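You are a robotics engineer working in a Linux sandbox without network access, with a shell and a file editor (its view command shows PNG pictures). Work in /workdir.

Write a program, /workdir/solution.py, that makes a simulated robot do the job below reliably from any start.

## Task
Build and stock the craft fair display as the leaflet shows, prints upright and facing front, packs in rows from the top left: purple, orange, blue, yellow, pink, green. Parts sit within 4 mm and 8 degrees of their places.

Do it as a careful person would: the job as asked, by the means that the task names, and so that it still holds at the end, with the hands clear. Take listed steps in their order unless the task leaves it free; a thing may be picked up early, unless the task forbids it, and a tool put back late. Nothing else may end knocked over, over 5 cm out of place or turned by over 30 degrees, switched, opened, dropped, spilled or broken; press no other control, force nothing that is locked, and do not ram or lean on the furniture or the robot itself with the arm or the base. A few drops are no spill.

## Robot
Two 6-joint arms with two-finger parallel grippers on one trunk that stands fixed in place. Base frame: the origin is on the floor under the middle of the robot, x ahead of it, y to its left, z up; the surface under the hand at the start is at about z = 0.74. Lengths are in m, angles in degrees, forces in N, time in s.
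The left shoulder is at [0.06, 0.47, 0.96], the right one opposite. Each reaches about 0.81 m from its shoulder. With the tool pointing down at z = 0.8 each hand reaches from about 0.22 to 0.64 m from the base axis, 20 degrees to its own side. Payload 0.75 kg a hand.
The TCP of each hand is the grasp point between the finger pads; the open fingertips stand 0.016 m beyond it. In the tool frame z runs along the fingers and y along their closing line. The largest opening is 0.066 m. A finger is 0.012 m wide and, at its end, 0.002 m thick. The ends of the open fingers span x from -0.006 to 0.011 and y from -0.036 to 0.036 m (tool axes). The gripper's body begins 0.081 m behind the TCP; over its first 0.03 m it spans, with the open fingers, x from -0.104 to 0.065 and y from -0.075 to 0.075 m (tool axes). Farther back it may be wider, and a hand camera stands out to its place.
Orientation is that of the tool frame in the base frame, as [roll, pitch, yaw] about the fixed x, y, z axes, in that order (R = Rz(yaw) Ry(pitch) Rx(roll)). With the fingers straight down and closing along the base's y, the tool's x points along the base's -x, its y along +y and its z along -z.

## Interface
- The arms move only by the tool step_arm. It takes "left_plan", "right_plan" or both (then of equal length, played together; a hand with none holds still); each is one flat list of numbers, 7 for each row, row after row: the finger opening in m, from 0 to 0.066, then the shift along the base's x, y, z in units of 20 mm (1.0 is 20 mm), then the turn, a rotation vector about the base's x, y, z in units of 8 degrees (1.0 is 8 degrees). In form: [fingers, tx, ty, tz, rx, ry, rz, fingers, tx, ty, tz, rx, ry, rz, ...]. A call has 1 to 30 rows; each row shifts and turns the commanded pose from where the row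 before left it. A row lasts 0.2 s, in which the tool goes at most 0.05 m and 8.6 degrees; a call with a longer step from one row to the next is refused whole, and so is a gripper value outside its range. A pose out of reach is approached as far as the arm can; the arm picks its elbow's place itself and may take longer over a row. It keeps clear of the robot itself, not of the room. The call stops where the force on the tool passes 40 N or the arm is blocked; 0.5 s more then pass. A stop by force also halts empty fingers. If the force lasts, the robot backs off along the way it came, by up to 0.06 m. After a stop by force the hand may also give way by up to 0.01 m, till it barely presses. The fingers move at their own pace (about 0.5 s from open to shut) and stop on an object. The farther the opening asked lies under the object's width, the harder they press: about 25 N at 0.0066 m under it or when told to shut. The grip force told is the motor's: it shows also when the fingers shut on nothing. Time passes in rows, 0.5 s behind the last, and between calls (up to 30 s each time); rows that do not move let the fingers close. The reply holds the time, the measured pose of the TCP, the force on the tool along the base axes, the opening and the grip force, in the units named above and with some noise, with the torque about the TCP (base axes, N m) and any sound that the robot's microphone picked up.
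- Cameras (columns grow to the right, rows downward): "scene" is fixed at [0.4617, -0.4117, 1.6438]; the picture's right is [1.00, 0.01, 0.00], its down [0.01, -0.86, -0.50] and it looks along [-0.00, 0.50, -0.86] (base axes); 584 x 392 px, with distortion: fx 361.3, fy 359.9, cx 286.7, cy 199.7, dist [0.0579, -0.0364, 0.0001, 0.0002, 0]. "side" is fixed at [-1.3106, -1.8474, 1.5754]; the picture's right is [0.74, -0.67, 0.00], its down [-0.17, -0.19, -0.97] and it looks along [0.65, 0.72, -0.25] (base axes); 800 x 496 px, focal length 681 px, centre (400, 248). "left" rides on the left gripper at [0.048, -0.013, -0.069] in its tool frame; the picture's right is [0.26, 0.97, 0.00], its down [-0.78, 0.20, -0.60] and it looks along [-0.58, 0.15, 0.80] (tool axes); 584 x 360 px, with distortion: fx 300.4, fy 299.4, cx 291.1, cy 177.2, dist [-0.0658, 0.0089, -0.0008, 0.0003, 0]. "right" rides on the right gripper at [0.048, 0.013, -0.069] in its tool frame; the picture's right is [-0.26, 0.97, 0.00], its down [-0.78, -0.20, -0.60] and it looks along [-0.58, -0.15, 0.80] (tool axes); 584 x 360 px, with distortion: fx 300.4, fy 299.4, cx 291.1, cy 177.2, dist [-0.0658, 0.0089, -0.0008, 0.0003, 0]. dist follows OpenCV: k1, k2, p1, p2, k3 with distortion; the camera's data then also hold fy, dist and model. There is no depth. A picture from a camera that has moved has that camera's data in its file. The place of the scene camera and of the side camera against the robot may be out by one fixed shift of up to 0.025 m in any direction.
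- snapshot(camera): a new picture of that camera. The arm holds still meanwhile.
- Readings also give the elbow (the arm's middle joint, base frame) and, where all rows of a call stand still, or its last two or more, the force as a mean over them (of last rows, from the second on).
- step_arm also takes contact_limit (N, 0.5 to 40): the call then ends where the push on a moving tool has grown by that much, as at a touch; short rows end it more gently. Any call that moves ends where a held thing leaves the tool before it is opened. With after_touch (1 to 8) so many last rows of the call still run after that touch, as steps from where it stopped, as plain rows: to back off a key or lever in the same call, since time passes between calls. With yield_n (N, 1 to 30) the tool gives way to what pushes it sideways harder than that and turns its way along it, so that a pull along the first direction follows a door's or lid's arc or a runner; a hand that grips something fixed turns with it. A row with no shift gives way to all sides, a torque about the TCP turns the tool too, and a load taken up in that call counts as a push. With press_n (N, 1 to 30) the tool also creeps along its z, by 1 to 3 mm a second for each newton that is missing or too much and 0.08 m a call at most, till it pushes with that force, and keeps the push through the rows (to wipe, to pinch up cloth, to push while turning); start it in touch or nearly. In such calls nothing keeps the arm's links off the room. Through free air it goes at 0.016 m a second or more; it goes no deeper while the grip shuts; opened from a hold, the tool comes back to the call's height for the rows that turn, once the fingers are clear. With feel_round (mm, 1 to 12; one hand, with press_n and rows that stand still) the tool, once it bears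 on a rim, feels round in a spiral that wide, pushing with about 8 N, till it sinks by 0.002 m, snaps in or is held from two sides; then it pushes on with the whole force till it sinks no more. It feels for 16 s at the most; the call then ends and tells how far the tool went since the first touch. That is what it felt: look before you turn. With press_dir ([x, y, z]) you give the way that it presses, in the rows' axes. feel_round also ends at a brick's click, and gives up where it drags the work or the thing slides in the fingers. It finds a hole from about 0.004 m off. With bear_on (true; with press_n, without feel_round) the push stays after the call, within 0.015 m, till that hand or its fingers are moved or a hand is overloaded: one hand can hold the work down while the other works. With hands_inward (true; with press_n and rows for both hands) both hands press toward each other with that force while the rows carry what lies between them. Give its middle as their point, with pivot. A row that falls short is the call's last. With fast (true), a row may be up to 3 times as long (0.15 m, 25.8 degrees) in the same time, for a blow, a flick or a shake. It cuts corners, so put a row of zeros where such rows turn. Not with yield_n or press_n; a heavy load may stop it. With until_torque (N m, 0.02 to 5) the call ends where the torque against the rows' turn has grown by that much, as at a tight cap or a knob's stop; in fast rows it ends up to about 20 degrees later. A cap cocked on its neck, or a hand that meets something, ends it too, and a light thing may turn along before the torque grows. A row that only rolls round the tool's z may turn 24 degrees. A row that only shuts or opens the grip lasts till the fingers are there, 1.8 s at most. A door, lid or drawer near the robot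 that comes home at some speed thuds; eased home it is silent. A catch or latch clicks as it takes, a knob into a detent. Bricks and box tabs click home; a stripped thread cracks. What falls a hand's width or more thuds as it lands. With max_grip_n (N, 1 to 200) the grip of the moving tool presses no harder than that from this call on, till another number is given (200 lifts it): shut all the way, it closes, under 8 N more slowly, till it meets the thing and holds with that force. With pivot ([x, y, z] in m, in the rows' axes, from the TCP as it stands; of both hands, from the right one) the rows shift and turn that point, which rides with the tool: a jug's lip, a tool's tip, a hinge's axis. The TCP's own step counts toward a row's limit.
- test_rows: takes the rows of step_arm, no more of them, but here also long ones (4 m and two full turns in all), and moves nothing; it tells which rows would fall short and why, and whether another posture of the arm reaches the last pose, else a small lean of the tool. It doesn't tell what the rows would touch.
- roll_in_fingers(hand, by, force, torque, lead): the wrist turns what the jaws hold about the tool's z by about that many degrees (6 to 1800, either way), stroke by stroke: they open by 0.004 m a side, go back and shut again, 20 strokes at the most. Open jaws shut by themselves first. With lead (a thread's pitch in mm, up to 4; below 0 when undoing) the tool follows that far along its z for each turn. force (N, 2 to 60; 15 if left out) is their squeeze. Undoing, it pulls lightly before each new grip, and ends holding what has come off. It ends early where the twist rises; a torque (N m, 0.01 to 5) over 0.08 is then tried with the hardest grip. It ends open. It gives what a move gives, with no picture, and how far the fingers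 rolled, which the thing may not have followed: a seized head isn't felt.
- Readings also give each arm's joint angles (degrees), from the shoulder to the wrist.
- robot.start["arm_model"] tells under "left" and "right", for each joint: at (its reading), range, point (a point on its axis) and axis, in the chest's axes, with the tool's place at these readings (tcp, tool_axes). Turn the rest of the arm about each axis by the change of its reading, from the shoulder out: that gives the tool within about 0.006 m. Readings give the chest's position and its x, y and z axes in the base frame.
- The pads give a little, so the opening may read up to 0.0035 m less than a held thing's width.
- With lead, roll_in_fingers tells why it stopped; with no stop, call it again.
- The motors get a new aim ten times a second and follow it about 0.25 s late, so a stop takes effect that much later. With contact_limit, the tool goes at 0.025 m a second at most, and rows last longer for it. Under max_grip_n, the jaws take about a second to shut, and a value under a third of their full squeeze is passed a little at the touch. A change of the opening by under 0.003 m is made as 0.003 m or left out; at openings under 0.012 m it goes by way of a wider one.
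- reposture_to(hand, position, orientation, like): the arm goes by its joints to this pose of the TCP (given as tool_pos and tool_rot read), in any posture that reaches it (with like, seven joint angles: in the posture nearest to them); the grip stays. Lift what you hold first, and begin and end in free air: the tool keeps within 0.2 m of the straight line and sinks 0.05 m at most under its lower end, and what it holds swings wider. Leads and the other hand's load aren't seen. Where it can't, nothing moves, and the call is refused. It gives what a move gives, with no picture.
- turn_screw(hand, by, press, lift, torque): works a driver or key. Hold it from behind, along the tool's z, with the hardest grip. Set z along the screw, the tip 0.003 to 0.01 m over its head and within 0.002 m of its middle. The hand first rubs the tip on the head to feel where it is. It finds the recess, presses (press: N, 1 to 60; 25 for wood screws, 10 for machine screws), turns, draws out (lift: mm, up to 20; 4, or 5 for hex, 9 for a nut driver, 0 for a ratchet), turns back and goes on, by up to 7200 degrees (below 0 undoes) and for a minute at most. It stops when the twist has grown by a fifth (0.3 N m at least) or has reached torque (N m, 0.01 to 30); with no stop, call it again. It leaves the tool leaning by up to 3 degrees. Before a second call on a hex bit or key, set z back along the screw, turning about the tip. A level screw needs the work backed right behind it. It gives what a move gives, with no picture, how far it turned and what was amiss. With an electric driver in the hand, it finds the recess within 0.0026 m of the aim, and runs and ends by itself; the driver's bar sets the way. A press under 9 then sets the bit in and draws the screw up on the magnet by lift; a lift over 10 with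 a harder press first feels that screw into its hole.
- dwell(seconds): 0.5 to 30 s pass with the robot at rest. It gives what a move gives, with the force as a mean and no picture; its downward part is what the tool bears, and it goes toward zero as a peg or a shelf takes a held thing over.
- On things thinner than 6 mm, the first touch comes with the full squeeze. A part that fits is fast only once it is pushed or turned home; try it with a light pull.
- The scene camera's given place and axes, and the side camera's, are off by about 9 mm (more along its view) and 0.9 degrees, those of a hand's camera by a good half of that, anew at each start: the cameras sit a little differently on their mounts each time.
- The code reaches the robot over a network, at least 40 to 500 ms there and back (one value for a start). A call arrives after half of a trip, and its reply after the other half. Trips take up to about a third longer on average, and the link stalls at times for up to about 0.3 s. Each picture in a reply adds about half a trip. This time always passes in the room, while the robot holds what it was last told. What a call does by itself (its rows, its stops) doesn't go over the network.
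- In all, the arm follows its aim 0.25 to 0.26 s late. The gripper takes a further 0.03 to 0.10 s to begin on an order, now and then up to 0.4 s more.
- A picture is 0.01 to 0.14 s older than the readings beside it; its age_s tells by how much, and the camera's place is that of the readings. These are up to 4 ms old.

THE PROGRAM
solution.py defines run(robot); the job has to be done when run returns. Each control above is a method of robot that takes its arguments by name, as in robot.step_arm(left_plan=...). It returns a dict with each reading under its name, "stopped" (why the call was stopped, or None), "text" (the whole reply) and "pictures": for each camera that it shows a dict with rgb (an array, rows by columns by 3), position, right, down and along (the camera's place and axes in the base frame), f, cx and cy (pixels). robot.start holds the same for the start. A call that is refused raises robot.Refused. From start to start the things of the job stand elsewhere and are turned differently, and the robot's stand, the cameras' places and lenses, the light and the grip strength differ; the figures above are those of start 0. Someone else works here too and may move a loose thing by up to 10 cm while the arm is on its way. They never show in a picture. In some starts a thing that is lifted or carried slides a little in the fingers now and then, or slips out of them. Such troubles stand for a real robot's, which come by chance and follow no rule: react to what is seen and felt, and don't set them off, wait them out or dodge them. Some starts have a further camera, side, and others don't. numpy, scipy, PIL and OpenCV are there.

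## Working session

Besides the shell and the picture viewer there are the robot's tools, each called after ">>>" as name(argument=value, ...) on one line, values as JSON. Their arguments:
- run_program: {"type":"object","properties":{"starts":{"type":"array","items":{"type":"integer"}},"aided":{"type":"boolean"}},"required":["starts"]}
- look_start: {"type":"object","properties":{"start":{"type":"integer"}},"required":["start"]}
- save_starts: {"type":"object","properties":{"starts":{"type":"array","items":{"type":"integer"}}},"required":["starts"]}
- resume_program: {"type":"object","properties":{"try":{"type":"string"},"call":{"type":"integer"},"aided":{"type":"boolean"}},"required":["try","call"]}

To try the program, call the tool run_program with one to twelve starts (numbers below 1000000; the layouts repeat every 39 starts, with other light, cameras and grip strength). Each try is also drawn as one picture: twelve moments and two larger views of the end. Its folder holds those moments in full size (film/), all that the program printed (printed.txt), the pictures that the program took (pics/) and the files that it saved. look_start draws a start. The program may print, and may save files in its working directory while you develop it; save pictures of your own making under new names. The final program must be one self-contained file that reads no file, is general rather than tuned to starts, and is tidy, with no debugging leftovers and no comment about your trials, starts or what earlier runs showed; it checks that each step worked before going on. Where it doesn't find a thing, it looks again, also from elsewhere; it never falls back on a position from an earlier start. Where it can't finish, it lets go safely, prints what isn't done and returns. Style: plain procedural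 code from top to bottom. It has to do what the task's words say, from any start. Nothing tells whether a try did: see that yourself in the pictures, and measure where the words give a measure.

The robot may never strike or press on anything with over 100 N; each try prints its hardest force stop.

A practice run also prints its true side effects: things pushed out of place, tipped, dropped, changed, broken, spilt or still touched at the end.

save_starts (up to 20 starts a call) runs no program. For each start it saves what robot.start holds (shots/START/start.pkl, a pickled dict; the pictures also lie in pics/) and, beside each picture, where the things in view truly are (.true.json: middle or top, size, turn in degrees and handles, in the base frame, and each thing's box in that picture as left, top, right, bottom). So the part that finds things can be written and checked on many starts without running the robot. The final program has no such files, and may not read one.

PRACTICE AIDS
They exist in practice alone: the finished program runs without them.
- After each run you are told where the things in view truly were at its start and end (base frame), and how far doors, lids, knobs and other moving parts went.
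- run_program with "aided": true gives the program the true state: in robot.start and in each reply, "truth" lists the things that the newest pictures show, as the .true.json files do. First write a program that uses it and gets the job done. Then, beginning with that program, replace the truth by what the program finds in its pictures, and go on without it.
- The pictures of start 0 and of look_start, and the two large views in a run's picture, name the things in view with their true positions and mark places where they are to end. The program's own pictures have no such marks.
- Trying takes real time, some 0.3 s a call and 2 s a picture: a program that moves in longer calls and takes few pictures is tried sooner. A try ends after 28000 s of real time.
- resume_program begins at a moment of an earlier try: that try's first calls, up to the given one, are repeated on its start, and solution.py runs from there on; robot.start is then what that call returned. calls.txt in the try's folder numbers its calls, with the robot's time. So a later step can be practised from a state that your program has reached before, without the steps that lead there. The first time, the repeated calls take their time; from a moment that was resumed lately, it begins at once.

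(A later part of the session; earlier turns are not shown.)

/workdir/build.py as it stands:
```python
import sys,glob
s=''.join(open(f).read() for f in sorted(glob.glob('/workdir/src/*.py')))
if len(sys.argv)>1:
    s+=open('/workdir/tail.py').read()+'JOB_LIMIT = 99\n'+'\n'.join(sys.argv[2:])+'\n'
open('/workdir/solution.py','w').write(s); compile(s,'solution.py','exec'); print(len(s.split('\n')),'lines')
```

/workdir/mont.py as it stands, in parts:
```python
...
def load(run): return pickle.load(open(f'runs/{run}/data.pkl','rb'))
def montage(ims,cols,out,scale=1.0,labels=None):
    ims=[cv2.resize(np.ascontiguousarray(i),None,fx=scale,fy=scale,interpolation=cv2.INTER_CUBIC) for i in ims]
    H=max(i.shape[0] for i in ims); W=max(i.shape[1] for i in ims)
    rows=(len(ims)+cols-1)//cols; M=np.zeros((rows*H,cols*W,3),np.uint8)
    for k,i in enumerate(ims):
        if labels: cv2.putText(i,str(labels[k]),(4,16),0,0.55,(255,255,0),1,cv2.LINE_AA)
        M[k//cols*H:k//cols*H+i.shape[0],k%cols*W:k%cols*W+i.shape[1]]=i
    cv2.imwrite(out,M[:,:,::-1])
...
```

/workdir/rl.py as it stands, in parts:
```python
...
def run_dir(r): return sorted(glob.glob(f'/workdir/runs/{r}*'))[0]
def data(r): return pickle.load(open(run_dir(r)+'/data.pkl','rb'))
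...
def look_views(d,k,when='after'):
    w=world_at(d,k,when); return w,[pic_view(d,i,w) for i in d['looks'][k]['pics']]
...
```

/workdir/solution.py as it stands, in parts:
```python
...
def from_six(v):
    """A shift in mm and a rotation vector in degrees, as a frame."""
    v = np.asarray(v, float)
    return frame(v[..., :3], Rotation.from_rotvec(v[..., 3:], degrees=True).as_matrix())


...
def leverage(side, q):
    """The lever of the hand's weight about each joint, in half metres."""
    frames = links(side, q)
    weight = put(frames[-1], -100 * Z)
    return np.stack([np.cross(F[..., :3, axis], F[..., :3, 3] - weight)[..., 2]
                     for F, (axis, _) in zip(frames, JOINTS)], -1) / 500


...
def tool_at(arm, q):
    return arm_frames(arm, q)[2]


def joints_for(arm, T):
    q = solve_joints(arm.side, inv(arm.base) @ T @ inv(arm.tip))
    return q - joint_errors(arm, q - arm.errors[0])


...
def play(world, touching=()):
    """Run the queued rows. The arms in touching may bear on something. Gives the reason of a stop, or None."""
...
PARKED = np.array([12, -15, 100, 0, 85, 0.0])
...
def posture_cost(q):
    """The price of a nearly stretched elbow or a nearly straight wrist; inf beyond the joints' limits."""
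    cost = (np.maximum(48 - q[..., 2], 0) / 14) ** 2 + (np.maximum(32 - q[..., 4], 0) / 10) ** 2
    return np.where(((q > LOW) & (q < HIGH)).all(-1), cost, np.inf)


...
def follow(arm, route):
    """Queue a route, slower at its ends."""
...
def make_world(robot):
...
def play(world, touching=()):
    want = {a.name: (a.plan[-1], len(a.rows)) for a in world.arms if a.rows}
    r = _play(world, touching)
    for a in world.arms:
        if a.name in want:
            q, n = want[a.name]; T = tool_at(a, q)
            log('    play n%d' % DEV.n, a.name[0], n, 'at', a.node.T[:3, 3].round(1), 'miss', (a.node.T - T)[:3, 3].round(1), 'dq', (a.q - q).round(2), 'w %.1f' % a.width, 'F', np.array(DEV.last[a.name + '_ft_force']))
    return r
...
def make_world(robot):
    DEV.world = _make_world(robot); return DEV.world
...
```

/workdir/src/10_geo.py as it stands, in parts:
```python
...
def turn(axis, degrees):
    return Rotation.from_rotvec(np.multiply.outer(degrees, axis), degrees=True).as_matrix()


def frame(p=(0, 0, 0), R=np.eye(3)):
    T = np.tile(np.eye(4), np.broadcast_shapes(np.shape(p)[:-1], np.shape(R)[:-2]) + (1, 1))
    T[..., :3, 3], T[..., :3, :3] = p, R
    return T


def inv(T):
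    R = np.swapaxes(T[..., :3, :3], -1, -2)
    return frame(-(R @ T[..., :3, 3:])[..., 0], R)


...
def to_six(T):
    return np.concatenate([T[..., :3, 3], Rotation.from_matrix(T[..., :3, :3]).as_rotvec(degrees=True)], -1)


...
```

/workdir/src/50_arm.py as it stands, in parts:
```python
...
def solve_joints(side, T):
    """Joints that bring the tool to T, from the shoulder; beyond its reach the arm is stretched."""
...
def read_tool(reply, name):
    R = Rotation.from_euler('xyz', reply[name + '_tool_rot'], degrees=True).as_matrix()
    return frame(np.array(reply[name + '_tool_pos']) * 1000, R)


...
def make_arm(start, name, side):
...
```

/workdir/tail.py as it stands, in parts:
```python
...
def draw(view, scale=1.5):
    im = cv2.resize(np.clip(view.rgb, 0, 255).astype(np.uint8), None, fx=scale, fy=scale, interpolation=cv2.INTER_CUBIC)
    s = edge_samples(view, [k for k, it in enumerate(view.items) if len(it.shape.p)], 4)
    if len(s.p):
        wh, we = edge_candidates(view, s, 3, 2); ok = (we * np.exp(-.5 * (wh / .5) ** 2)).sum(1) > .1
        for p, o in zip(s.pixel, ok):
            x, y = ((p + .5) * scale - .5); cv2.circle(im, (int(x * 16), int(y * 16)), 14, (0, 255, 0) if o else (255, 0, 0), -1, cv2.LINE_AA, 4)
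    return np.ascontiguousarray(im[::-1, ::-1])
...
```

```bash
cd /workdir && cat > f1.py <<'EOF'
exec(open('rl.py').read())
from scipy.optimize import least_squares
def stops(r):
    d=data(r); s=int(run_dir(r).split('start')[1]); st=pickle.load(open(f'shots/{s%39}/start.pkl','rb')); out={}
    for name,side in(('left',-1),('right',1)):
        a=make_arm(st,name,side); T=a.aim.copy(); T0=T.copy(); rows=[]; qprev=a.q; head=np.zeros(6); qc_prev=a.q
        for n,(fn,kw,rep,dt) in enumerate(d['calls']):
            if fn!='step_arm' or name+'_plan' not in kw: continue
            path=[]
            for row in np.reshape(kw[name+'_plan'],(-1,7)):
                T=frame(T[:3,3]+row[1:4]*20,turn(row[4:]*8,1.0)@T[:3,:3]); path.append(T)
            q=solve_joints(side,inv(a.shoulder)@read_tool(rep,name))
            rows.append(Bag(n=n+1,path=np.array(path),q=q,before=qprev,F=np.array(rep[name+'_ft_force']),w=rep[name+'_width'],jr=np.delete(rep[name+'_joint angles'],2),full=len(path)==30,stopped=rep['stopped'])); qprev=q
        out[name]=(a,T0,rows)
    return out
if __name__=='__main__':
  for r in sys.argv[1:]:
    for name,(a,T0,rows) in stops(r).items():
        fix=frame(R=T0[:3,:3].T@np.diag([-1,1,-1.]))
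        print(r,name,to_six(fix))
        for s in rows:
            qc=solve_joints(a.side,inv(a.shoulder)@s.path[-1]@fix)
            print('%3d'%s.n,s.q.round(),'moved',np.clip(s.q-s.before,-9,9).round(1),'e',(qc-s.q).round(2),'F',s.F)
EOF
OMP_NUM_THREADS=1 python f1.py 010_start0 | cut -c1-190
```

```text
010_start0 left [ 0.    0.    0.    0.62 -0.57 -0.24]
  1 [ 12. -15. 100.   1.  45.  -1.] moved [-9.  -9.   9.   1.2 -9.  -9. ] e [-0.13 -1.39  1.18  0.22 -1.25 -0.05] F [ 5.3 -2.5  2.3]
  4 [ 12. -15. 100.   0.  45.  -1.] moved [ 0.4 -0.3  0.2 -0.8 -0.2  0.5] e [ 0.12 -1.48  1.34 -0.37 -1.25  0.83] F [ 6.4 -0.5  3.5]
  8 [ 31.   8. 104. -16.  66. -51.] moved [ 9.   9.   4.2 -9.   9.  -9. ] e [ 0.22  0.28  0.99 -0.57 -1.07  0.72] F [-0.1  0.5  1.3]
 11 [ 35.  -3. 119. -43.  81. -35.] moved [ 4.7 -9.   9.  -9.   9.   9. ] e [ 0.24 -0.73  1.13 -0.87 -0.7   1.86] F [ 5.  -1.9 -1.5]
 14 [ 42. -11. 127. -33.  67. -34.] moved [ 6.9 -7.8  7.6  9.  -9.   0.6] e [ 0.11  0.    0.55 -0.48 -1.27  1.42] F [ 4.  -4.  -0.4]
 24 [48. 21. 84.  5. 44. 54.] moved [ 5.6  9.  -9.   9.  -9.   9. ] e [ 0.11 -0.2   0.37  0.57 -1.62  0.13] F [-4.4  5.  -0.6]
 27 [49. 21. 82.  4. 42. 53.] moved [ 0.6  0.7 -1.  -0.9 -2.8 -0.9] e [-0.05 -0.16  0.07  0.56 -0.87 -0.5 ] F [-3.   3.4  1.1]
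 28 [49. 25. 81.  5. 40. 52.] moved [ 0.1  3.7 -1.7  0.5 -1.5 -0.4] e [-0.04  0.19 -0.44  0.68 -0.71 -0.41] F [-4.3  5.4 -0.8]
 29 [49. 25. 80.  5. 41. 53.] moved [-0.   0.3 -0.6 -0.1  0.5  0.2] e [ 0.   -0.12  0.2   0.76 -1.16 -0.59] F [-4.2  5.8  0.8]
 32 [32. 41. 67. -1. 72. 34.] moved [-9.   9.  -9.  -5.5  9.  -9. ] e [ 0.1   0.19 -0.28 -0.29 -0.67  0.25] F [-7.1  4.2  1.1]
 35 [33. 42. 68. -2. 69. 35.] moved [ 0.7  0.8  1.4 -1.2 -3.4  0.8] e [ 0.1   0.41  0.05 -0.13 -0.8   0.57] F [1.4 0.  3.1]
 36 [33. 42. 68. -2. 69. 35.] moved [-0.3  0.3 -0.2  0.2  0.6  0.4] e [-0.14  0.34 -0.54  0.1  -0.41  0.3 ] F [-7.2  4.6  0. ]
 37 [33. 42. 68. -2. 69. 35.] moved [ 0.   0.2 -0.4 -0.3  0.1 -0.2] e [-0.14  0.12 -0.16  0.01 -1.19 -0.  ] F [-7.4  4.8  0.6]
 38 [33. 42. 69. -1. 67. 35.] moved [ 0.1  0.4  1.1  0.4 -2.1 -0.1] e [-0.21  0.97  0.68  0.1  -1.73  0.05] F [-2.2  1.3 14.7]
 41 [33. 42. 68. -1. 70. 35.] moved [-0.1 -0.8 -0.7  0.1  2.3  0. ] e [-0.09 -1.69 -0.35  0.23 -0.82 -0.1 ] F [ 1.3 -0.8 -0.2]
 44 [33. 42. 68. -2. 69. 35.] moved [ 0.2  0.  -0.  -0.2 -1.1 -0. ] e [-0.01  0.18 -0.46 -0.1  -0.52  0.17] F [-0.6  1.   0.9]
 45 [33. 42. 68. -2. 70. 35.] moved [-0.2  0.3 -0.1 -0.1  1.4  0.1] e [-0.25  0.11 -0.45 -0.04 -0.51  0.13] F [-6.6  4.9 -0.7]
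 46 [33. 42. 68. -2. 69. 35.] moved [ 0. -0. -0. -0. -1.  0.] e [-0.27  0.07 -0.4   0.36 -0.62 -0.2 ] F [-2.3  1.   0.3]
 47 [32. 42. 68. -1. 70. 35.] moved [-0.1  0.1 -0.1  0.3  0.8 -0.2] e [-0.19 -0.07 -0.27  0.13 -0.36 -0.06] F [-2.8  1.5  0. ]
 48 [33. 43. 69. -2. 67. 35.] moved [ 0.2  1.   1.  -0.6 -2.4  0.1] e [-0.08  0.21  0.44  0.17 -1.27  0.22] F [ 0.7 -0.7  2.2]
 51 [33. 43. 69. -2. 67. 35.] moved [-0.   0.1 -0.1  0.1  0.  -0.1] e [-0.05  0.07  0.55  0.11 -1.32  0.27] F [-2.   0.8  1.8]
 52 [33. 40. 66. -2. 73. 35.] moved [ 0.  -2.7 -2.7 -0.3  5.5  0.1] e [ 0.01 -1.77 -0.08  0.08 -0.54  0.14] F [ 1.3 -0.9 -4.2]
 62 [ 41.  17. 108.   9.  36. -30.] moved [ 8.6 -9.   9.   9.  -9.  -9. ] e [ 0.28  0.25  0.56  0.13 -1.08 -0.06] F [ 1.3 -0.9  3. ]
 96 [ 39.  20. 105.   4.  33. -51.] moved [-2.7  3.7 -3.1 -5.1 -2.6 -9. ] e [ 0.09  0.25 -0.06 -0.75 -1.59  0.74] F [-3.6  3.4  1.3]
108 [ 12. -15. 100.  -2.  84.   2.] moved [-9.  -9.  -5.3 -5.5  9.   9. ] e [-0.16 -1.27  0.8  -0.05 -0.93  0.47] F [ 0.1 -0.4 -2.2]
109 [ 12. -16. 100.  -2.  84.   2.] moved [-0.  -0.  -0.1 -0.   0.  -0. ] e [-0.16 -1.24  0.86 -0.05 -0.94  0.47] F [ 1.9 -0.6 -2.6]
010_start0 right [ 0.    0.    0.   -0.7  -0.52  0.24]
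  1 [ 11. -15.  99.   2.  46.  -2.] moved [-9.  -9.   9.   1.9 -9.  -9. ] e [-0.04 -1.42  1.55 -0.32 -1.66  0.64] F [6.2 0.7 3. ]
  4 [ 12. -15. 100.   0.  45.  -0.] moved [ 0.5 -0.4  0.7 -1.7 -0.7  1.8] e [ 0.33 -1.43  1.62 -0.65 -1.67  1.02] F [5.4 0.4 3.5]
  8 [49. 18. 93. 46. 33. 62.] moved [ 9.  9. -7.  9. -9.  9.] e [ 0.07  0.42 -0.33  1.82 -0.94 -1.51] F [-3.2 -4.7  0.6]
 11 [42. 22. 75. 15. 71. 94.] moved [-7.2  3.3 -9.  -9.   9.   9. ] e [-0.31 -0.26  0.5   0.45 -0.97 -0.11] F [-4.9 -4.4 -1.8]
 14 [46. 28. 67. 27. 64. 98.] moved [ 3.9  6.4 -8.5  9.  -7.   3.3] e [-0.18 -0.64  0.91  1.01 -1.16 -0.84] F [-0.9 -1.8 -0.1]
 17 [ 61.  31.  97. -74.  53. -30.] moved [ 9.   3.1  9.  -9.  -9.  -9. ] e [ 0.12  0.54  0.19 -1.51 -0.62  1.31] F [0.7 1.  1.8]
 18 [ 63.  38. 102. -90.  51. -49.] moved [ 2.6  7.4  4.6 -9.  -2.1 -9. ] e [ 0.03  0.89 -0.13 -1.39  0.06  1.75] F [0.9 1.5 1.7]
 20 [ 61.  43.  99. -96.  49. -44.] moved [-2.2  4.3 -3.5 -5.9 -1.6  4.2] e [-0.19  0.83 -0.59 -1.77 -0.03  2.35] F [-3.3 -4.5  2.7]
 21 [ 59.  46.  95. -98.  47. -44.] moved [-2.5  3.3 -3.7 -1.8 -1.7  0.1] e [-0.26  0.88 -0.75 -2.02  0.08  1.87] F [-3.7 -5.   4.1]
 22 [ 59.  46.  95. -98.  48. -44.] moved [-0.   0.2 -0.1 -0.4  0.1 -0.1] e [-0.22  0.71 -0.61 -1.58 -0.05  1.98] F [-2.1 -3.2  3.5]
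 23 [ 59.  42.  95. -94.  47. -50.] moved [-0.1 -4.6  0.7  3.9 -0.2 -5.8] e [-0.12 -1.14  0.18 -1.93  0.26  2.25] F [ 2.8  5.3 -4.8]
 24 [ 75.  49.  73. -91.  76. -87.] moved [ 9.   7.3 -9.   3.4  9.  -9. ] e [-0.11  0.32  0.03 -1.09  0.04  1.8 ] F [-0.6 -2.3  1.2]
 30 [ 75.  49.  73. -91.  76. -86.] moved [-0.   0.   0.  -0.2  0.   0.3] e [-0.08  0.28 -0.01 -0.85  0.03  1.51] F [-1.6 -4.2  1.9]
 31 [ 79.  47.  75. -89.  79. -86.] moved [ 3.9 -1.6  2.   1.6  3.4  0.8] e [ 0.03 -1.5   0.7  -0.68  0.03  1.86] F [ 3.2  9.2 -4.3]
 32 [  70.   57.   66. -107.   50.  -25.] moved [-8.4  9.  -9.  -9.  -9.   9. ] e [-0.08  0.43 -0.68 -1.46  0.33  1.9 ] F [-2.2 -5.4  2.3]
 55 [ 52.  30. 100. -69.  40. -78.] moved [-9. -9.  9.  9. -9. -9.] e [-0.22 -1.44  0.97 -1.9  -1.11  2.34] F [ 3.8  6.1 -4.4]
 57 [ 50.  33.  99. -71.  35. -77.] moved [-1.9  2.9 -0.4 -2.3 -4.5  1.1] e [-0.25  0.58 -0.46 -2.58 -0.82  3.12] F [-3.8 -3.   2.6]
 58 [ 50.  33.  98. -72.  35. -75.] moved [-0.2  0.4 -0.8 -1.   0.3  1.1] e [-0.14  0.63 -0.52 -2.34 -0.22  2.84] F [-4.3 -3.9  2.2]
 59 [ 48.  37.  95. -74.  34. -75.] moved [-1.6  4.3 -3.4 -1.4 -1.5  0.1] e [-0.27  0.6  -0.61 -1.95 -0.74  2.37] F [-4.2 -4.1  2. ]
 60 [ 48.  37.  95. -74.  34. -75.] moved [-0.   0.1 -0.1 -0.1  0.1  0.2] e [-0.23  0.51 -0.47 -1.87 -0.79  2.22] F [-5.  -4.5  4.9]
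 61 [ 48.  33.  94. -67.  36. -83.] moved [-0.2 -4.  -0.9  6.8  2.3 -8. ] e [-0.09 -1.31 -0.21 -2.36 -0.35  2.9 ] F [ 0.5  0.3 -4.9]
 62 [ 60.  60.  45. -52.  60. -97.] moved [ 9.  9. -9.  9.  9. -9.] e [-0.03 -0.44  0.6  -1.28 -1.54  1.51] F [-5.  -8.5  2.3]
 65 [ 61.  60.  47. -51.  57. -97.] moved [ 0.3 -0.3  2.9  1.7 -2.4 -0.4] e [ 0.16 -2.27  1.18 -1.21 -1.68  1.56] F [ 6.9 12.  -3.9]
 66 [ 61.  59.  48. -51.  57. -97.] moved [-0.  -0.4  0.2 -0.6 -0.7  0.3] e [-0.12 -2.01  0.31 -1.15 -1.11  1.28] F [ 5.4 10.3 -4.7]
 67 [ 61.  59.  48. -51.  57. -97.] moved [-0.  -0.   0.4 -0.   0.4  0.2] e [-0.17 -0.1  -0.36 -0.52 -0.4   0.82] F [-3.1 -5.4  0.8]
 68 [ 61.  60.  47. -52.  56. -96.] moved [ 0.1  1.2 -0.9 -1.  -0.8  0.4] e [-0.36  0.74  0.09 -0.3  -1.33  1.74] F [ -6.4 -10.7   9.3]
 71 [ 61.  60.  45. -51.  58. -99.] moved [-0.   0.2 -2.3  1.9  2.1 -2.6] e [-0.   -2.75  1.21 -1.46 -1.37  1.93] F [ 0.9  2.2 -4.8]
 74 [ 61.  58.  50. -53.  56. -95.] moved [ 0.  -2.   4.8 -2.6 -2.9  3.8] e [ 0.01 -2.26  0.88 -1.13 -1.25  1.6 ] F [ 6.1 13.  -4.4]
 75 [ 61.  59.  49. -54.  55. -94.] moved [ 0.   0.9 -0.2 -1.  -0.6  1.3] e [-0.03  0.82 -0.49 -0.53 -1.09  1.44] F [ -6.1 -10.7   7. ]
 78 [ 61.  58.  49. -53.  56. -95.] moved [ 0.  -1.2 -0.2  1.   0.9 -1.4] e [ 0.09 -1.93 -0.24 -0.92 -0.48  1.28] F [ 2.8  3.4 -5.3]
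 81 [ 61.  59.  49. -54.  56. -95.] moved [ 0.3  0.6 -0.4 -0.9  0.4  0.4] e [ 0.18  0.1  -0.28 -1.1  -0.44  1.79] F [-3.1 -8.2  2.3]
 82 [ 61.  59.  48. -54.  57. -94.] moved [ 0.   0.6 -0.5  0.1  0.6  0.5] e [-0.22 -0.06  0.18 -0.81 -0.96  1.55] F [-4.  -7.4  1.1]
 83 [ 61.  59.  49. -54.  56. -94.] moved [-0.  -0.   0.6 -0.  -0.6  0.1] e [-0.35 -1.81  0.69 -0.81 -1.39  0.94] F [ 3.9  9.8 -2.9]
 84 [ 61.  59.  49. -54.  56. -95.] moved [-0.3 -0.1  0.   0.3  0.  -0.6] e [-0.19 -1.85  0.   -1.11 -0.72  1.21] F [ 4.2  7.3 -5. ]
 85 [ 61.  60.  48. -55.  56. -94.] moved [ 0.2  1.  -0.4 -1.9 -0.6  0.9] e [-0.03  0.41  0.43 -0.68 -1.79  2.41] F [ -6.9 -10.8   8.3]
 88 [ 61.  60.  47. -54.  57. -96.] moved [ 0.  -0.6 -1.1  1.2  1.5 -2.2] e [ 0.1  -2.5   0.79 -1.4  -1.17  1.99] F [ 1.2  1.6 -5. ]
 91 [ 61.  58.  50. -55.  55. -93.] moved [ 0.  -1.2  3.1 -1.2 -1.9  3.1] e [-0.11 -2.12  0.81 -1.46 -1.35  1.95] F [ 8.1 14.3 -5.2]
 92 [ 61.  60.  50. -57.  54. -91.] moved [ 0.1  1.1 -0.4 -1.5 -0.8  1.6] e [-0.22  0.62 -0.05 -0.72 -1.26  1.82] F [-4.2 -5.4  6.4]
 95 [ 61.  59.  50. -56.  55. -93.] moved [-0.1 -0.8 -0.3  1.   0.9 -1.3] e [ 0.02 -2.3   0.04 -1.12 -0.75  1.47] F [ 0.2  1.5 -3.9]
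 96 [ 61.  57.  51. -56.  55. -92.] moved [ 0.1 -1.8  1.6 -0.4 -0.4  0.7] e [ 0.17 -2.16  0.74 -1.27 -1.21  1.53] F [ 6.7 11.6 -4.3]
 99 [ 61.  58.  51. -57.  55. -91.] moved [ 0.   1.2 -0.1 -1.   0.4  0.7] e [-0.05  0.36 -0.87 -0.65 -0.47  0.74] F [-1.  -1.7  1.4]
100 [ 61.  59.  50. -56.  56. -92.] moved [ 0.   1.3 -1.5  1.1  0.5 -1.1] e [-0.03 -0.01 -0.39 -0.81 -0.74  0.79] F [ -4.5 -10.5   1.6]
101 [ 62.  61.  51. -59.  54. -90.] moved [ 0.   1.2  0.9 -2.2 -1.7  1.9] e [-0.06  0.18 -0.12 -0.31 -1.02  1.11] F [0.  2.3 6. ]
104 [ 62.  60.  51. -58.  54. -90.] moved [-0.  -0.1  0.2  0.4 -0.1  0.1] e [-0.03  0.23 -0.28 -0.74 -0.95  1.  ] F [-0.5 -1.8  3.1]
105 [ 64.  55.  57. -59.  55. -88.] moved [ 2.6 -5.8  6.7 -0.6  1.3  2. ] e [ 0.12 -2.1   1.01 -1.2  -0.94  1.89] F [ 5.7 10.8 -3.8]
108 [ 28.   5.  87. -19.  75. -29.] moved [-9. -9.  9.  9.  9.  9.] e [ 0.14 -1.38  1.16 -0.51 -1.1   1.19] F [7.1 3.  1. ]
109 [ 11. -17. 102.  -1.  83.   2.] moved [-9.  -9.   9.   9.   7.9  9. ] e [-0.02 -0.85  1.14 -0.02 -0.9   0.65] F [5.5 0.9 3. ]
```

```bash
cd /workdir && OMP_NUM_THREADS=1 python rl.py 010_start1 '[6,7,8,11]' 3 1.0
```

```text
(no output)
```

View /workdir/v/m.png

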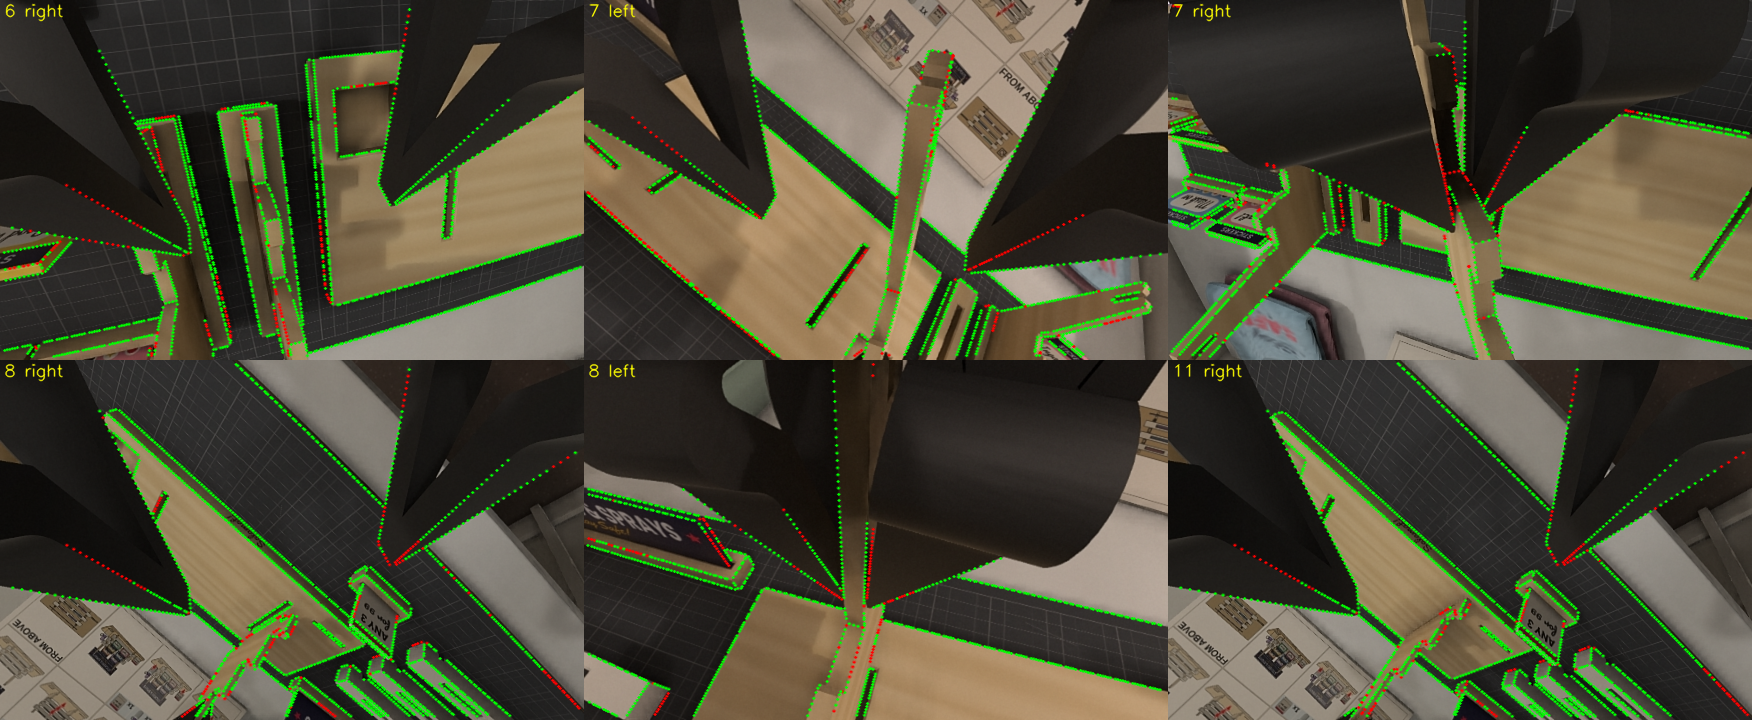

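```bash
cd /workdir && tail -22 runs/010_start1/log.txt | cut -c1-220; tail -8 runs/010_start1/calls.txt | cut -c1-300; python - <<'EOF'
import pickle
d=pickle.load(open('runs/010_start1/data.pkl','rb'))
for c in d['calls'][45:47]: print(c[0],len(c[1].get('right_plan',[]))//7,c[2]['text'])
EOF
```

```text
  58.2     play n39 l 5 at [52.2 84.5 98.2] miss [ 1.2 -0.5  1.4] dq [-0.04  0.02 -0.3   0.06 -0.04 -0.09] w 4.8 F [ 4.7 -4.4 10.7]
  58.2   look#9 n41 0.1s known 0.95/548 r [ 0.2 -1.1  0.   0.2 -0.1  0. ] l [ 0.1 -0.1 -0.   0.   0.1  0.1]
  58.2        side 1 held 0.88/114 at [ 1.1 84.9  2.2  0.3  0.1 -0.1] moved [-0.5  0.7 -0.   0.5  0.3 -0. ] sd [0.4 0.2 0.8 0.3 0.7 0.2] slip [ 1.   0.  -3.  -0.7  0.2 -0. ]
  60.7     play n42 l 2 at [52.1 84.4 96.6] miss [-0.   0.  -1.6] dq [-0.    0.15  0.02  0.   -0.1   0.02] w 17.8 F [-1.1  1.2  1.2]
  62.5     play n43 l 4 at [ 52.1  84.  136.7] miss [ 0.  -0.7  2.1] dq [ 0.04  0.01 -0.42  0.03  0.27 -0.03] w 17.8 F [ 9.7 -6.5 -0.8]
  62.5   look#10 n45 0.1s known 0.93/582 r [ 0.1 -1.1 -0.   0.1 -0.1  0. ] l [-0.2  0.  -0.1  0.  -0.   0. ]
  62.5        side 1 placed 0.85/187 at [ 1.1 84.7  2.7 -0.1 -0.2 -0. ] moved [-0.  -0.2  0.5 -0.3 -0.2  0. ] sd [0.6 0.2 0.4 0.1 0.3 0.1]
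  62.5 DO_JOB right side real 99
  62.5 PICK_UP side 2 right cost 3.6 w6 p[10  0 66] a[ 0.5   0.   -0.87] c[0.87 0.   0.5 ] real 99
  64.4     play n46 r 14 at [-230.1    9.9  148.5] miss [-220.8  262.9   27.7] dq [ 44.28  12.42  -1.27 -72.38  15.14  33.49] w 65.9 F [-0.3  2.6 -0.2]
  64.4   look#11 n47 0.1s known 0.91/326 r [-0.  -1.2  0.2  0.1 -0.2  0. ]
  64.4        side 2 stored 0.00/0 at [  15. -253.    3.    0.    0.    0.] moved [0. 0. 0. 0. 0. 0.] sd [0.6 0.6 0.3 1.5 1.5 0.8]
  64.4 SETBACK in pick_up the side 2 is not where it was
  64.4 SETBACK in do_job the side 2 is not where it was
  64.4 DO_JOB right side real 104
  64.4 SETBACK in do_job the right side is not found
  64.4 DO_JOB right side real 104
  64.4 SETBACK in do_job the right side is not found
  68.7     play n49 l 13 at [-56.6 200.9 245.3] miss [  70.6 -149.8 -100. ] dq [ 27.36  33.91 -19.8  -21.33   3.12  25.68] w 17.8 F [ 6.9 -3.9  0.3]
  68.7     play n49 r 39 at [-428.7  233.6  237.1] miss [-299.4  692.6 -108.8] dq [  87.57   85.48  -72.92 -107.29  -41.78 -135.49] w 65.9 F [ 2.3 -8.6  2.2]
  68.7 left errors [ 0.08  0.16 -0.02 -1.05  0.79  2.87  0.   -0.15 -0.06  0.03  0.32  0.    0.    0.    0.    0.   -0.   -0.01] tip [-0.2  -0.01  0.01 -0.04 -0.01 -0.01] mount [-2.51  0.93 -0.42 -0.28 -0.39 -0.7 ] board
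  68.7 right errors [-0.07 -0.38  0.18  1.52 -0.74 -2.69  0.   -0.05  0.05  0.11 -0.26  0.    0.   -0.   -0.   -0.    0.    0.  ] tip [ 0.1   0.34  0.12  0.06 -0.06 -0.01] mount [-1.21 -2.47 -1.95  0.39 -0.06  0.13] boar
42 60.7 s step_arm
43 62.5 s step_arm
44 62.7 s snapshot
45 63.1 s snapshot
46 64.4 s step_arm
47 64.6 s snapshot
48 67.4 s step_arm
49 68.7 s step_arm
step_arm 15 clock: 64.4
left_tool_pos: [0.5461, 0.1389, 0.8855]
left_tool_rot: [-178.2, 0.4, 177.3]
left_ft_force: [9.6, -6.5, -0.1]
left_moment: [0.07, 0.13, 0.03]
left_width: 0.0178
left_grasp_force: 0.1
left_joint angles: [33.8, 57.2, 0.0, 30.5, 1.4, 91.2, 31.1]
left_elbow: [0.296, 0.3119, 1.073]
right_tool_pos: [0.2635, 0.0712, 0.8989]
right_tool_rot: [115.0, -51.3, 102.1]
right_ft_force: [-0.3, 2.6, -0.2]
right_moment: [-0.05, 0.13, 0.06]
right_width: 0.0659
right_grasp_force: 0.0
right_joint angles: [84.8, 37.1, 0.0, 97.8, -106.4, 53.1, -80.8]
right_elbow: [0.081, -0.2431, 1.1631]
right hand out of reach, approached as far as the arm can: row 1 (row 1: the arm would meet the robot's body; short by 0.033 m and 4.0 degrees)
right joints allow a turn about the tool's z of: [0.0, -90.0]
chest position: [0.0001, 0.0002, 0.9601]
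chest axes: [[1.0, 0.0, 0.0], [0.0, 1.0, 0.0], [0.0, 0.0, 1.0]]
snapshot 0 taken
```

```bash
cd /workdir && OMP_NUM_THREADS=1 python - <<'EOF'
exec(open('rl.py').read())
d=data('010_start1'); ims=[]
for k in (10,11):
    w,vs=look_views(d,k); ims.append(draw(vs[0],4,crop=(200,200,400,360)))
ims.append(cv2.resize(cv2.imread('start0/pics/000_side.png')[120:440,250:650,::-1],None,fx=2,fy=2))
montage(ims,3,'v/m.png',.8)
EOF
```

```text
(no output)
```

View /workdir/v/m.png

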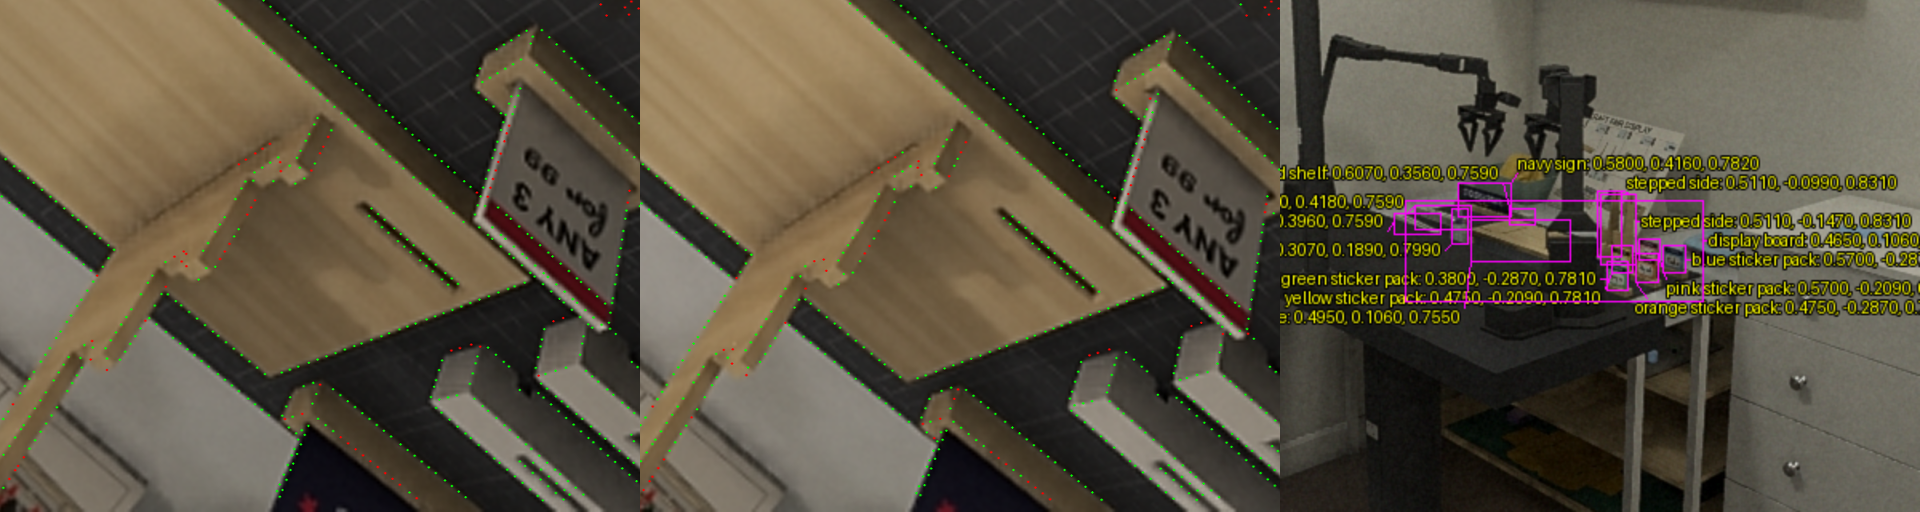

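```bash
cd /workdir && cat > x_body.py <<'EOF'

import pickle,time
def run(robot):
    world=make_world(robot); rng=np.random.default_rng(1); out=[]
    for arm in world.arms: follow(arm,[arm.q,PARKED])
    play(world)
    t0=time.time()
    def rows_for(arm,Ts):
        rows=[];A=arm.aim
        for T in Ts:
            rows+=[0.066,*((T[:3,3]-A[:3,3])/20),*(to_six(T@inv(A))[3:]/8)]; A=T
        return [float(v) for v in rows]
    while len(out)<160 and time.time()-t0<200:
        arm=world.arms[len(out)%2]
        R=Rotation.from_rotvec(rng.normal(size=3)*[35,35,50],degrees=True).as_matrix()@np.diag([-1,1,-1.])
        if rng.random()<.7: p=np.array([420,rng.uniform(-450,450),rng.uniform(760,900)]); d=-X*10
        else: p=np.array([rng.uniform(100,230),rng.uniform(-300,300),1080]); d=-Z*10
        Ts=frame(p+np.outer(np.arange(26),d),R); q=joints_for(arm,Ts)
        if not np.isfinite(posture_cost(q)).all() or np.abs(np.diff(q,axis=0)).max()>8: continue
        Ts=np.concatenate([tool_at(arm,np.linspace(PARKED,q[0],5)[1:-1]),Ts])
        r=robot.test_rows(**{arm.name+'_plan':rows_for(arm,Ts)})
        out.append((arm.name,Ts,r['text']))
    pickle.dump(out,open('data.pkl','wb')); print(len(out),time.time()-t0,list(r)); print(out[0][2][-700:])
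EOF
python build.py; cat x_body.py >> solution.py
cat > f2.py <<'EOF'
exec(open('f1.py').read().split("if __name__")[0])
for r in sys.argv[1:]:
  for name,(a,T0,rows) in stops(r).items():
    fix=frame(R=T0[:3,:3].T@np.diag([-1,1,-1.]))
    rows=[s for s in rows if not s.full and s.F[2]<6.3]
    for k,s in enumerate(rows):
        if np.abs(solve_joints(a.side,inv(a.shoulder)@s.path[-1]@fix)-s.q).max()>8: rows=rows[:k]; break
    Q=np.array([s.q for s in rows]); H=[]
    for s in rows:
        qc=solve_joints(a.side,inv(a.shoulder)@s.path@fix); mv=s.q-s.before
        last=qc[-1]-qc[max(len(qc)-4,0)] if len(qc)>4 else mv
        H.append(np.where(np.abs(mv)>.5,np.sign(np.where(np.abs(last)>.7,last,0)),0))
    H=np.array(H); L=leverage(a.side,Q); P=np.array([s.path[-1] for s in rows])
    def res(p,raw=False):
        e=solve_joints(a.side,inv(a.shoulder)@frame(p[:3])@P@fix@from_six([0,0,0,*p[3:6]]))-Q
        rr=(e-H*(p[6:12]+p[18:24]*np.abs(L))-p[12:18]*L)*(H!=0)
        return rr if raw else np.r_[rr.ravel()/.15,p[12:]/1.,p[3:6]/.5]
    s=least_squares(res,np.zeros(24),loss='soft_l1'); rr=res(s.x,True)
    print(r,name,len(rows),'fix',to_six(fix)[3:],'off',s.x[:6],'\n slack',s.x[6:12],'+',s.x[18:],'\n sag',s.x[12:18],'rms',np.sqrt((rr**2).sum(0)/(H!=0).sum(0)))
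EOF
OMP_NUM_THREADS=1 python f2.py 010_start0 010_start1
```

```text
1627 lines
010_start0 left 24 fix [ 0.62 -0.57 -0.24] off [ 0.22 -0.33  7.53  0.11 -0.3   0.3 ] 
 slack [ 0.05 -0.39  0.08  0.17  0.14  0.31] + [-0.    1.28  0.31  0.44  0.35  0.  ] 
 sag [ 0.   -1.31 -0.48  0.49 -0.43  0.  ] rms [0.07 0.18 0.25 0.14 0.25 0.11]
010_start0 right 41 fix [-0.7  -0.52  0.24] off [-0.57  0.15  8.29 -0.28 -0.24 -0.28] 
 slack [ 0.13 -0.17  0.73  0.11  0.27  0.12] + [-0.    1.04 -0.59 -0.57 -0.36  0.  ] 
 sag [-0.   -1.29 -0.25 -1.21 -1.35 -0.  ] rms [0.07 0.19 0.3  0.21 0.19 0.35]
010_start1 left 17 fix [ 0.76 -0.59 -0.15] off [ 0.25 -1.45  7.08  0.26 -0.03  0.12] 
 slack [ 0.28  0.76 -0.09 -0.02  0.12  0.19] + [ 0.   -0.09  0.55  0.64  0.23  0.  ] 
 sag [ 0.   -0.64 -0.72  0.43 -0.78 -0.  ] rms [0.07 0.18 0.15 0.12 0.32 0.12]
010_start1 right 13 fix [-0.69 -0.68  0.2 ] off [ 1.39  0.92  8.43 -0.05 -0.31  0.17] 
 slack [ 0.11 -0.91  0.81  0.08  0.35 -0.01] + [ 0.    1.76 -0.53 -0.1  -0.32  0.  ] 
 sag [-0.   -1.2  -0.95  0.07 -0.37 -0.  ] rms [0.1  0.07 0.15 0.2  0.14 0.07]
```

>>> run_program(starts=[0])

```text
start 0: the program ran to its end; ended at 15 s after 161 calls; force stops 0; side effects: none; picture: runs/011_start0/film.png
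truly, at the start (base frame, m): stepped side middle [0.511, -0.099, 0.831], turned -90.0 degrees; stepped side middle [0.511, -0.147, 0.831], turned -90.0 degrees; slotted shelf middle [0.332, 0.396, 0.759], turned -97.0 degrees; slotted shelf middle [0.435, 0.418, 0.759], turned -90.0 degrees; slotted shelf middle [0.607, 0.356, 0.759], turned 90.0 degrees; navy sign middle [0.58, 0.416, 0.782], turned -90.0 degrees; pink sticker pack middle [0.57, -0.209, 0.781], turned -90.0 degrees; green sticker pack middle [0.38, -0.287, 0.781], turned -90.0 degrees; blue sticker pack middle [0.57, -0.287, 0.781], turned -90.0 degrees; yellow sticker pack middle [0.475, -0.209, 0.781], turned -90.0 degrees; purple sticker pack middle [0.38, -0.209, 0.781], turned -90.0 degrees; orange sticker pack middle [0.475, -0.287, 0.781], turned -90.0 degrees; price tag middle [0.365, 0.236, 0.78], turned -90.0 degrees; purple tester spray middle [0.307, 0.189, 0.799], turned -157.0 degrees; display base middle [0.495, 0.106, 0.755], turned -90.0 degrees; display board middle [0.465, 0.106, 0.752], turned -90.0 degrees
truly, at the end (base frame, m): stepped side middle [0.511, -0.099, 0.831], turned -90.0 degrees; stepped side middle [0.511, -0.147, 0.831], turned -90.0 degrees; slotted shelf middle [0.332, 0.396, 0.759], turned -97.0 degrees; slotted shelf middle [0.435, 0.418, 0.759], turned -90.0 degrees; slotted shelf middle [0.607, 0.356, 0.759], turned 90.0 degrees; navy sign middle [0.58, 0.416, 0.782], turned -90.0 degrees; pink sticker pack middle [0.57, -0.209, 0.781], turned -90.0 degrees; green sticker pack middle [0.38, -0.287, 0.781], turned -90.0 degrees; blue sticker pack middle [0.57, -0.287, 0.781], turned -90.0 degrees; yellow sticker pack middle [0.475, -0.209, 0.781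], turned -90.0 degrees; purple sticker pack middle [0.38, -0.209, 0.781], turned -90.0 degrees; orange sticker pack middle [0.475, -0.287, 0.781], turned -90.0 degrees; price tag middle [0.365, 0.236, 0.78], turned -90.0 degrees; purple tester spray middle [0.307, 0.189, 0.799], turned -157.0 degrees
160 68.07426404953003 ['stopped', 'text', 'right hand would fall short', 'pictures']
left hand would fall short: row 26, 27, 28, 29 (row 26: the arm would meet the robot's body; short by 0.004 m and 0.0 degrees; no clear posture reaches the last pose from here)
```

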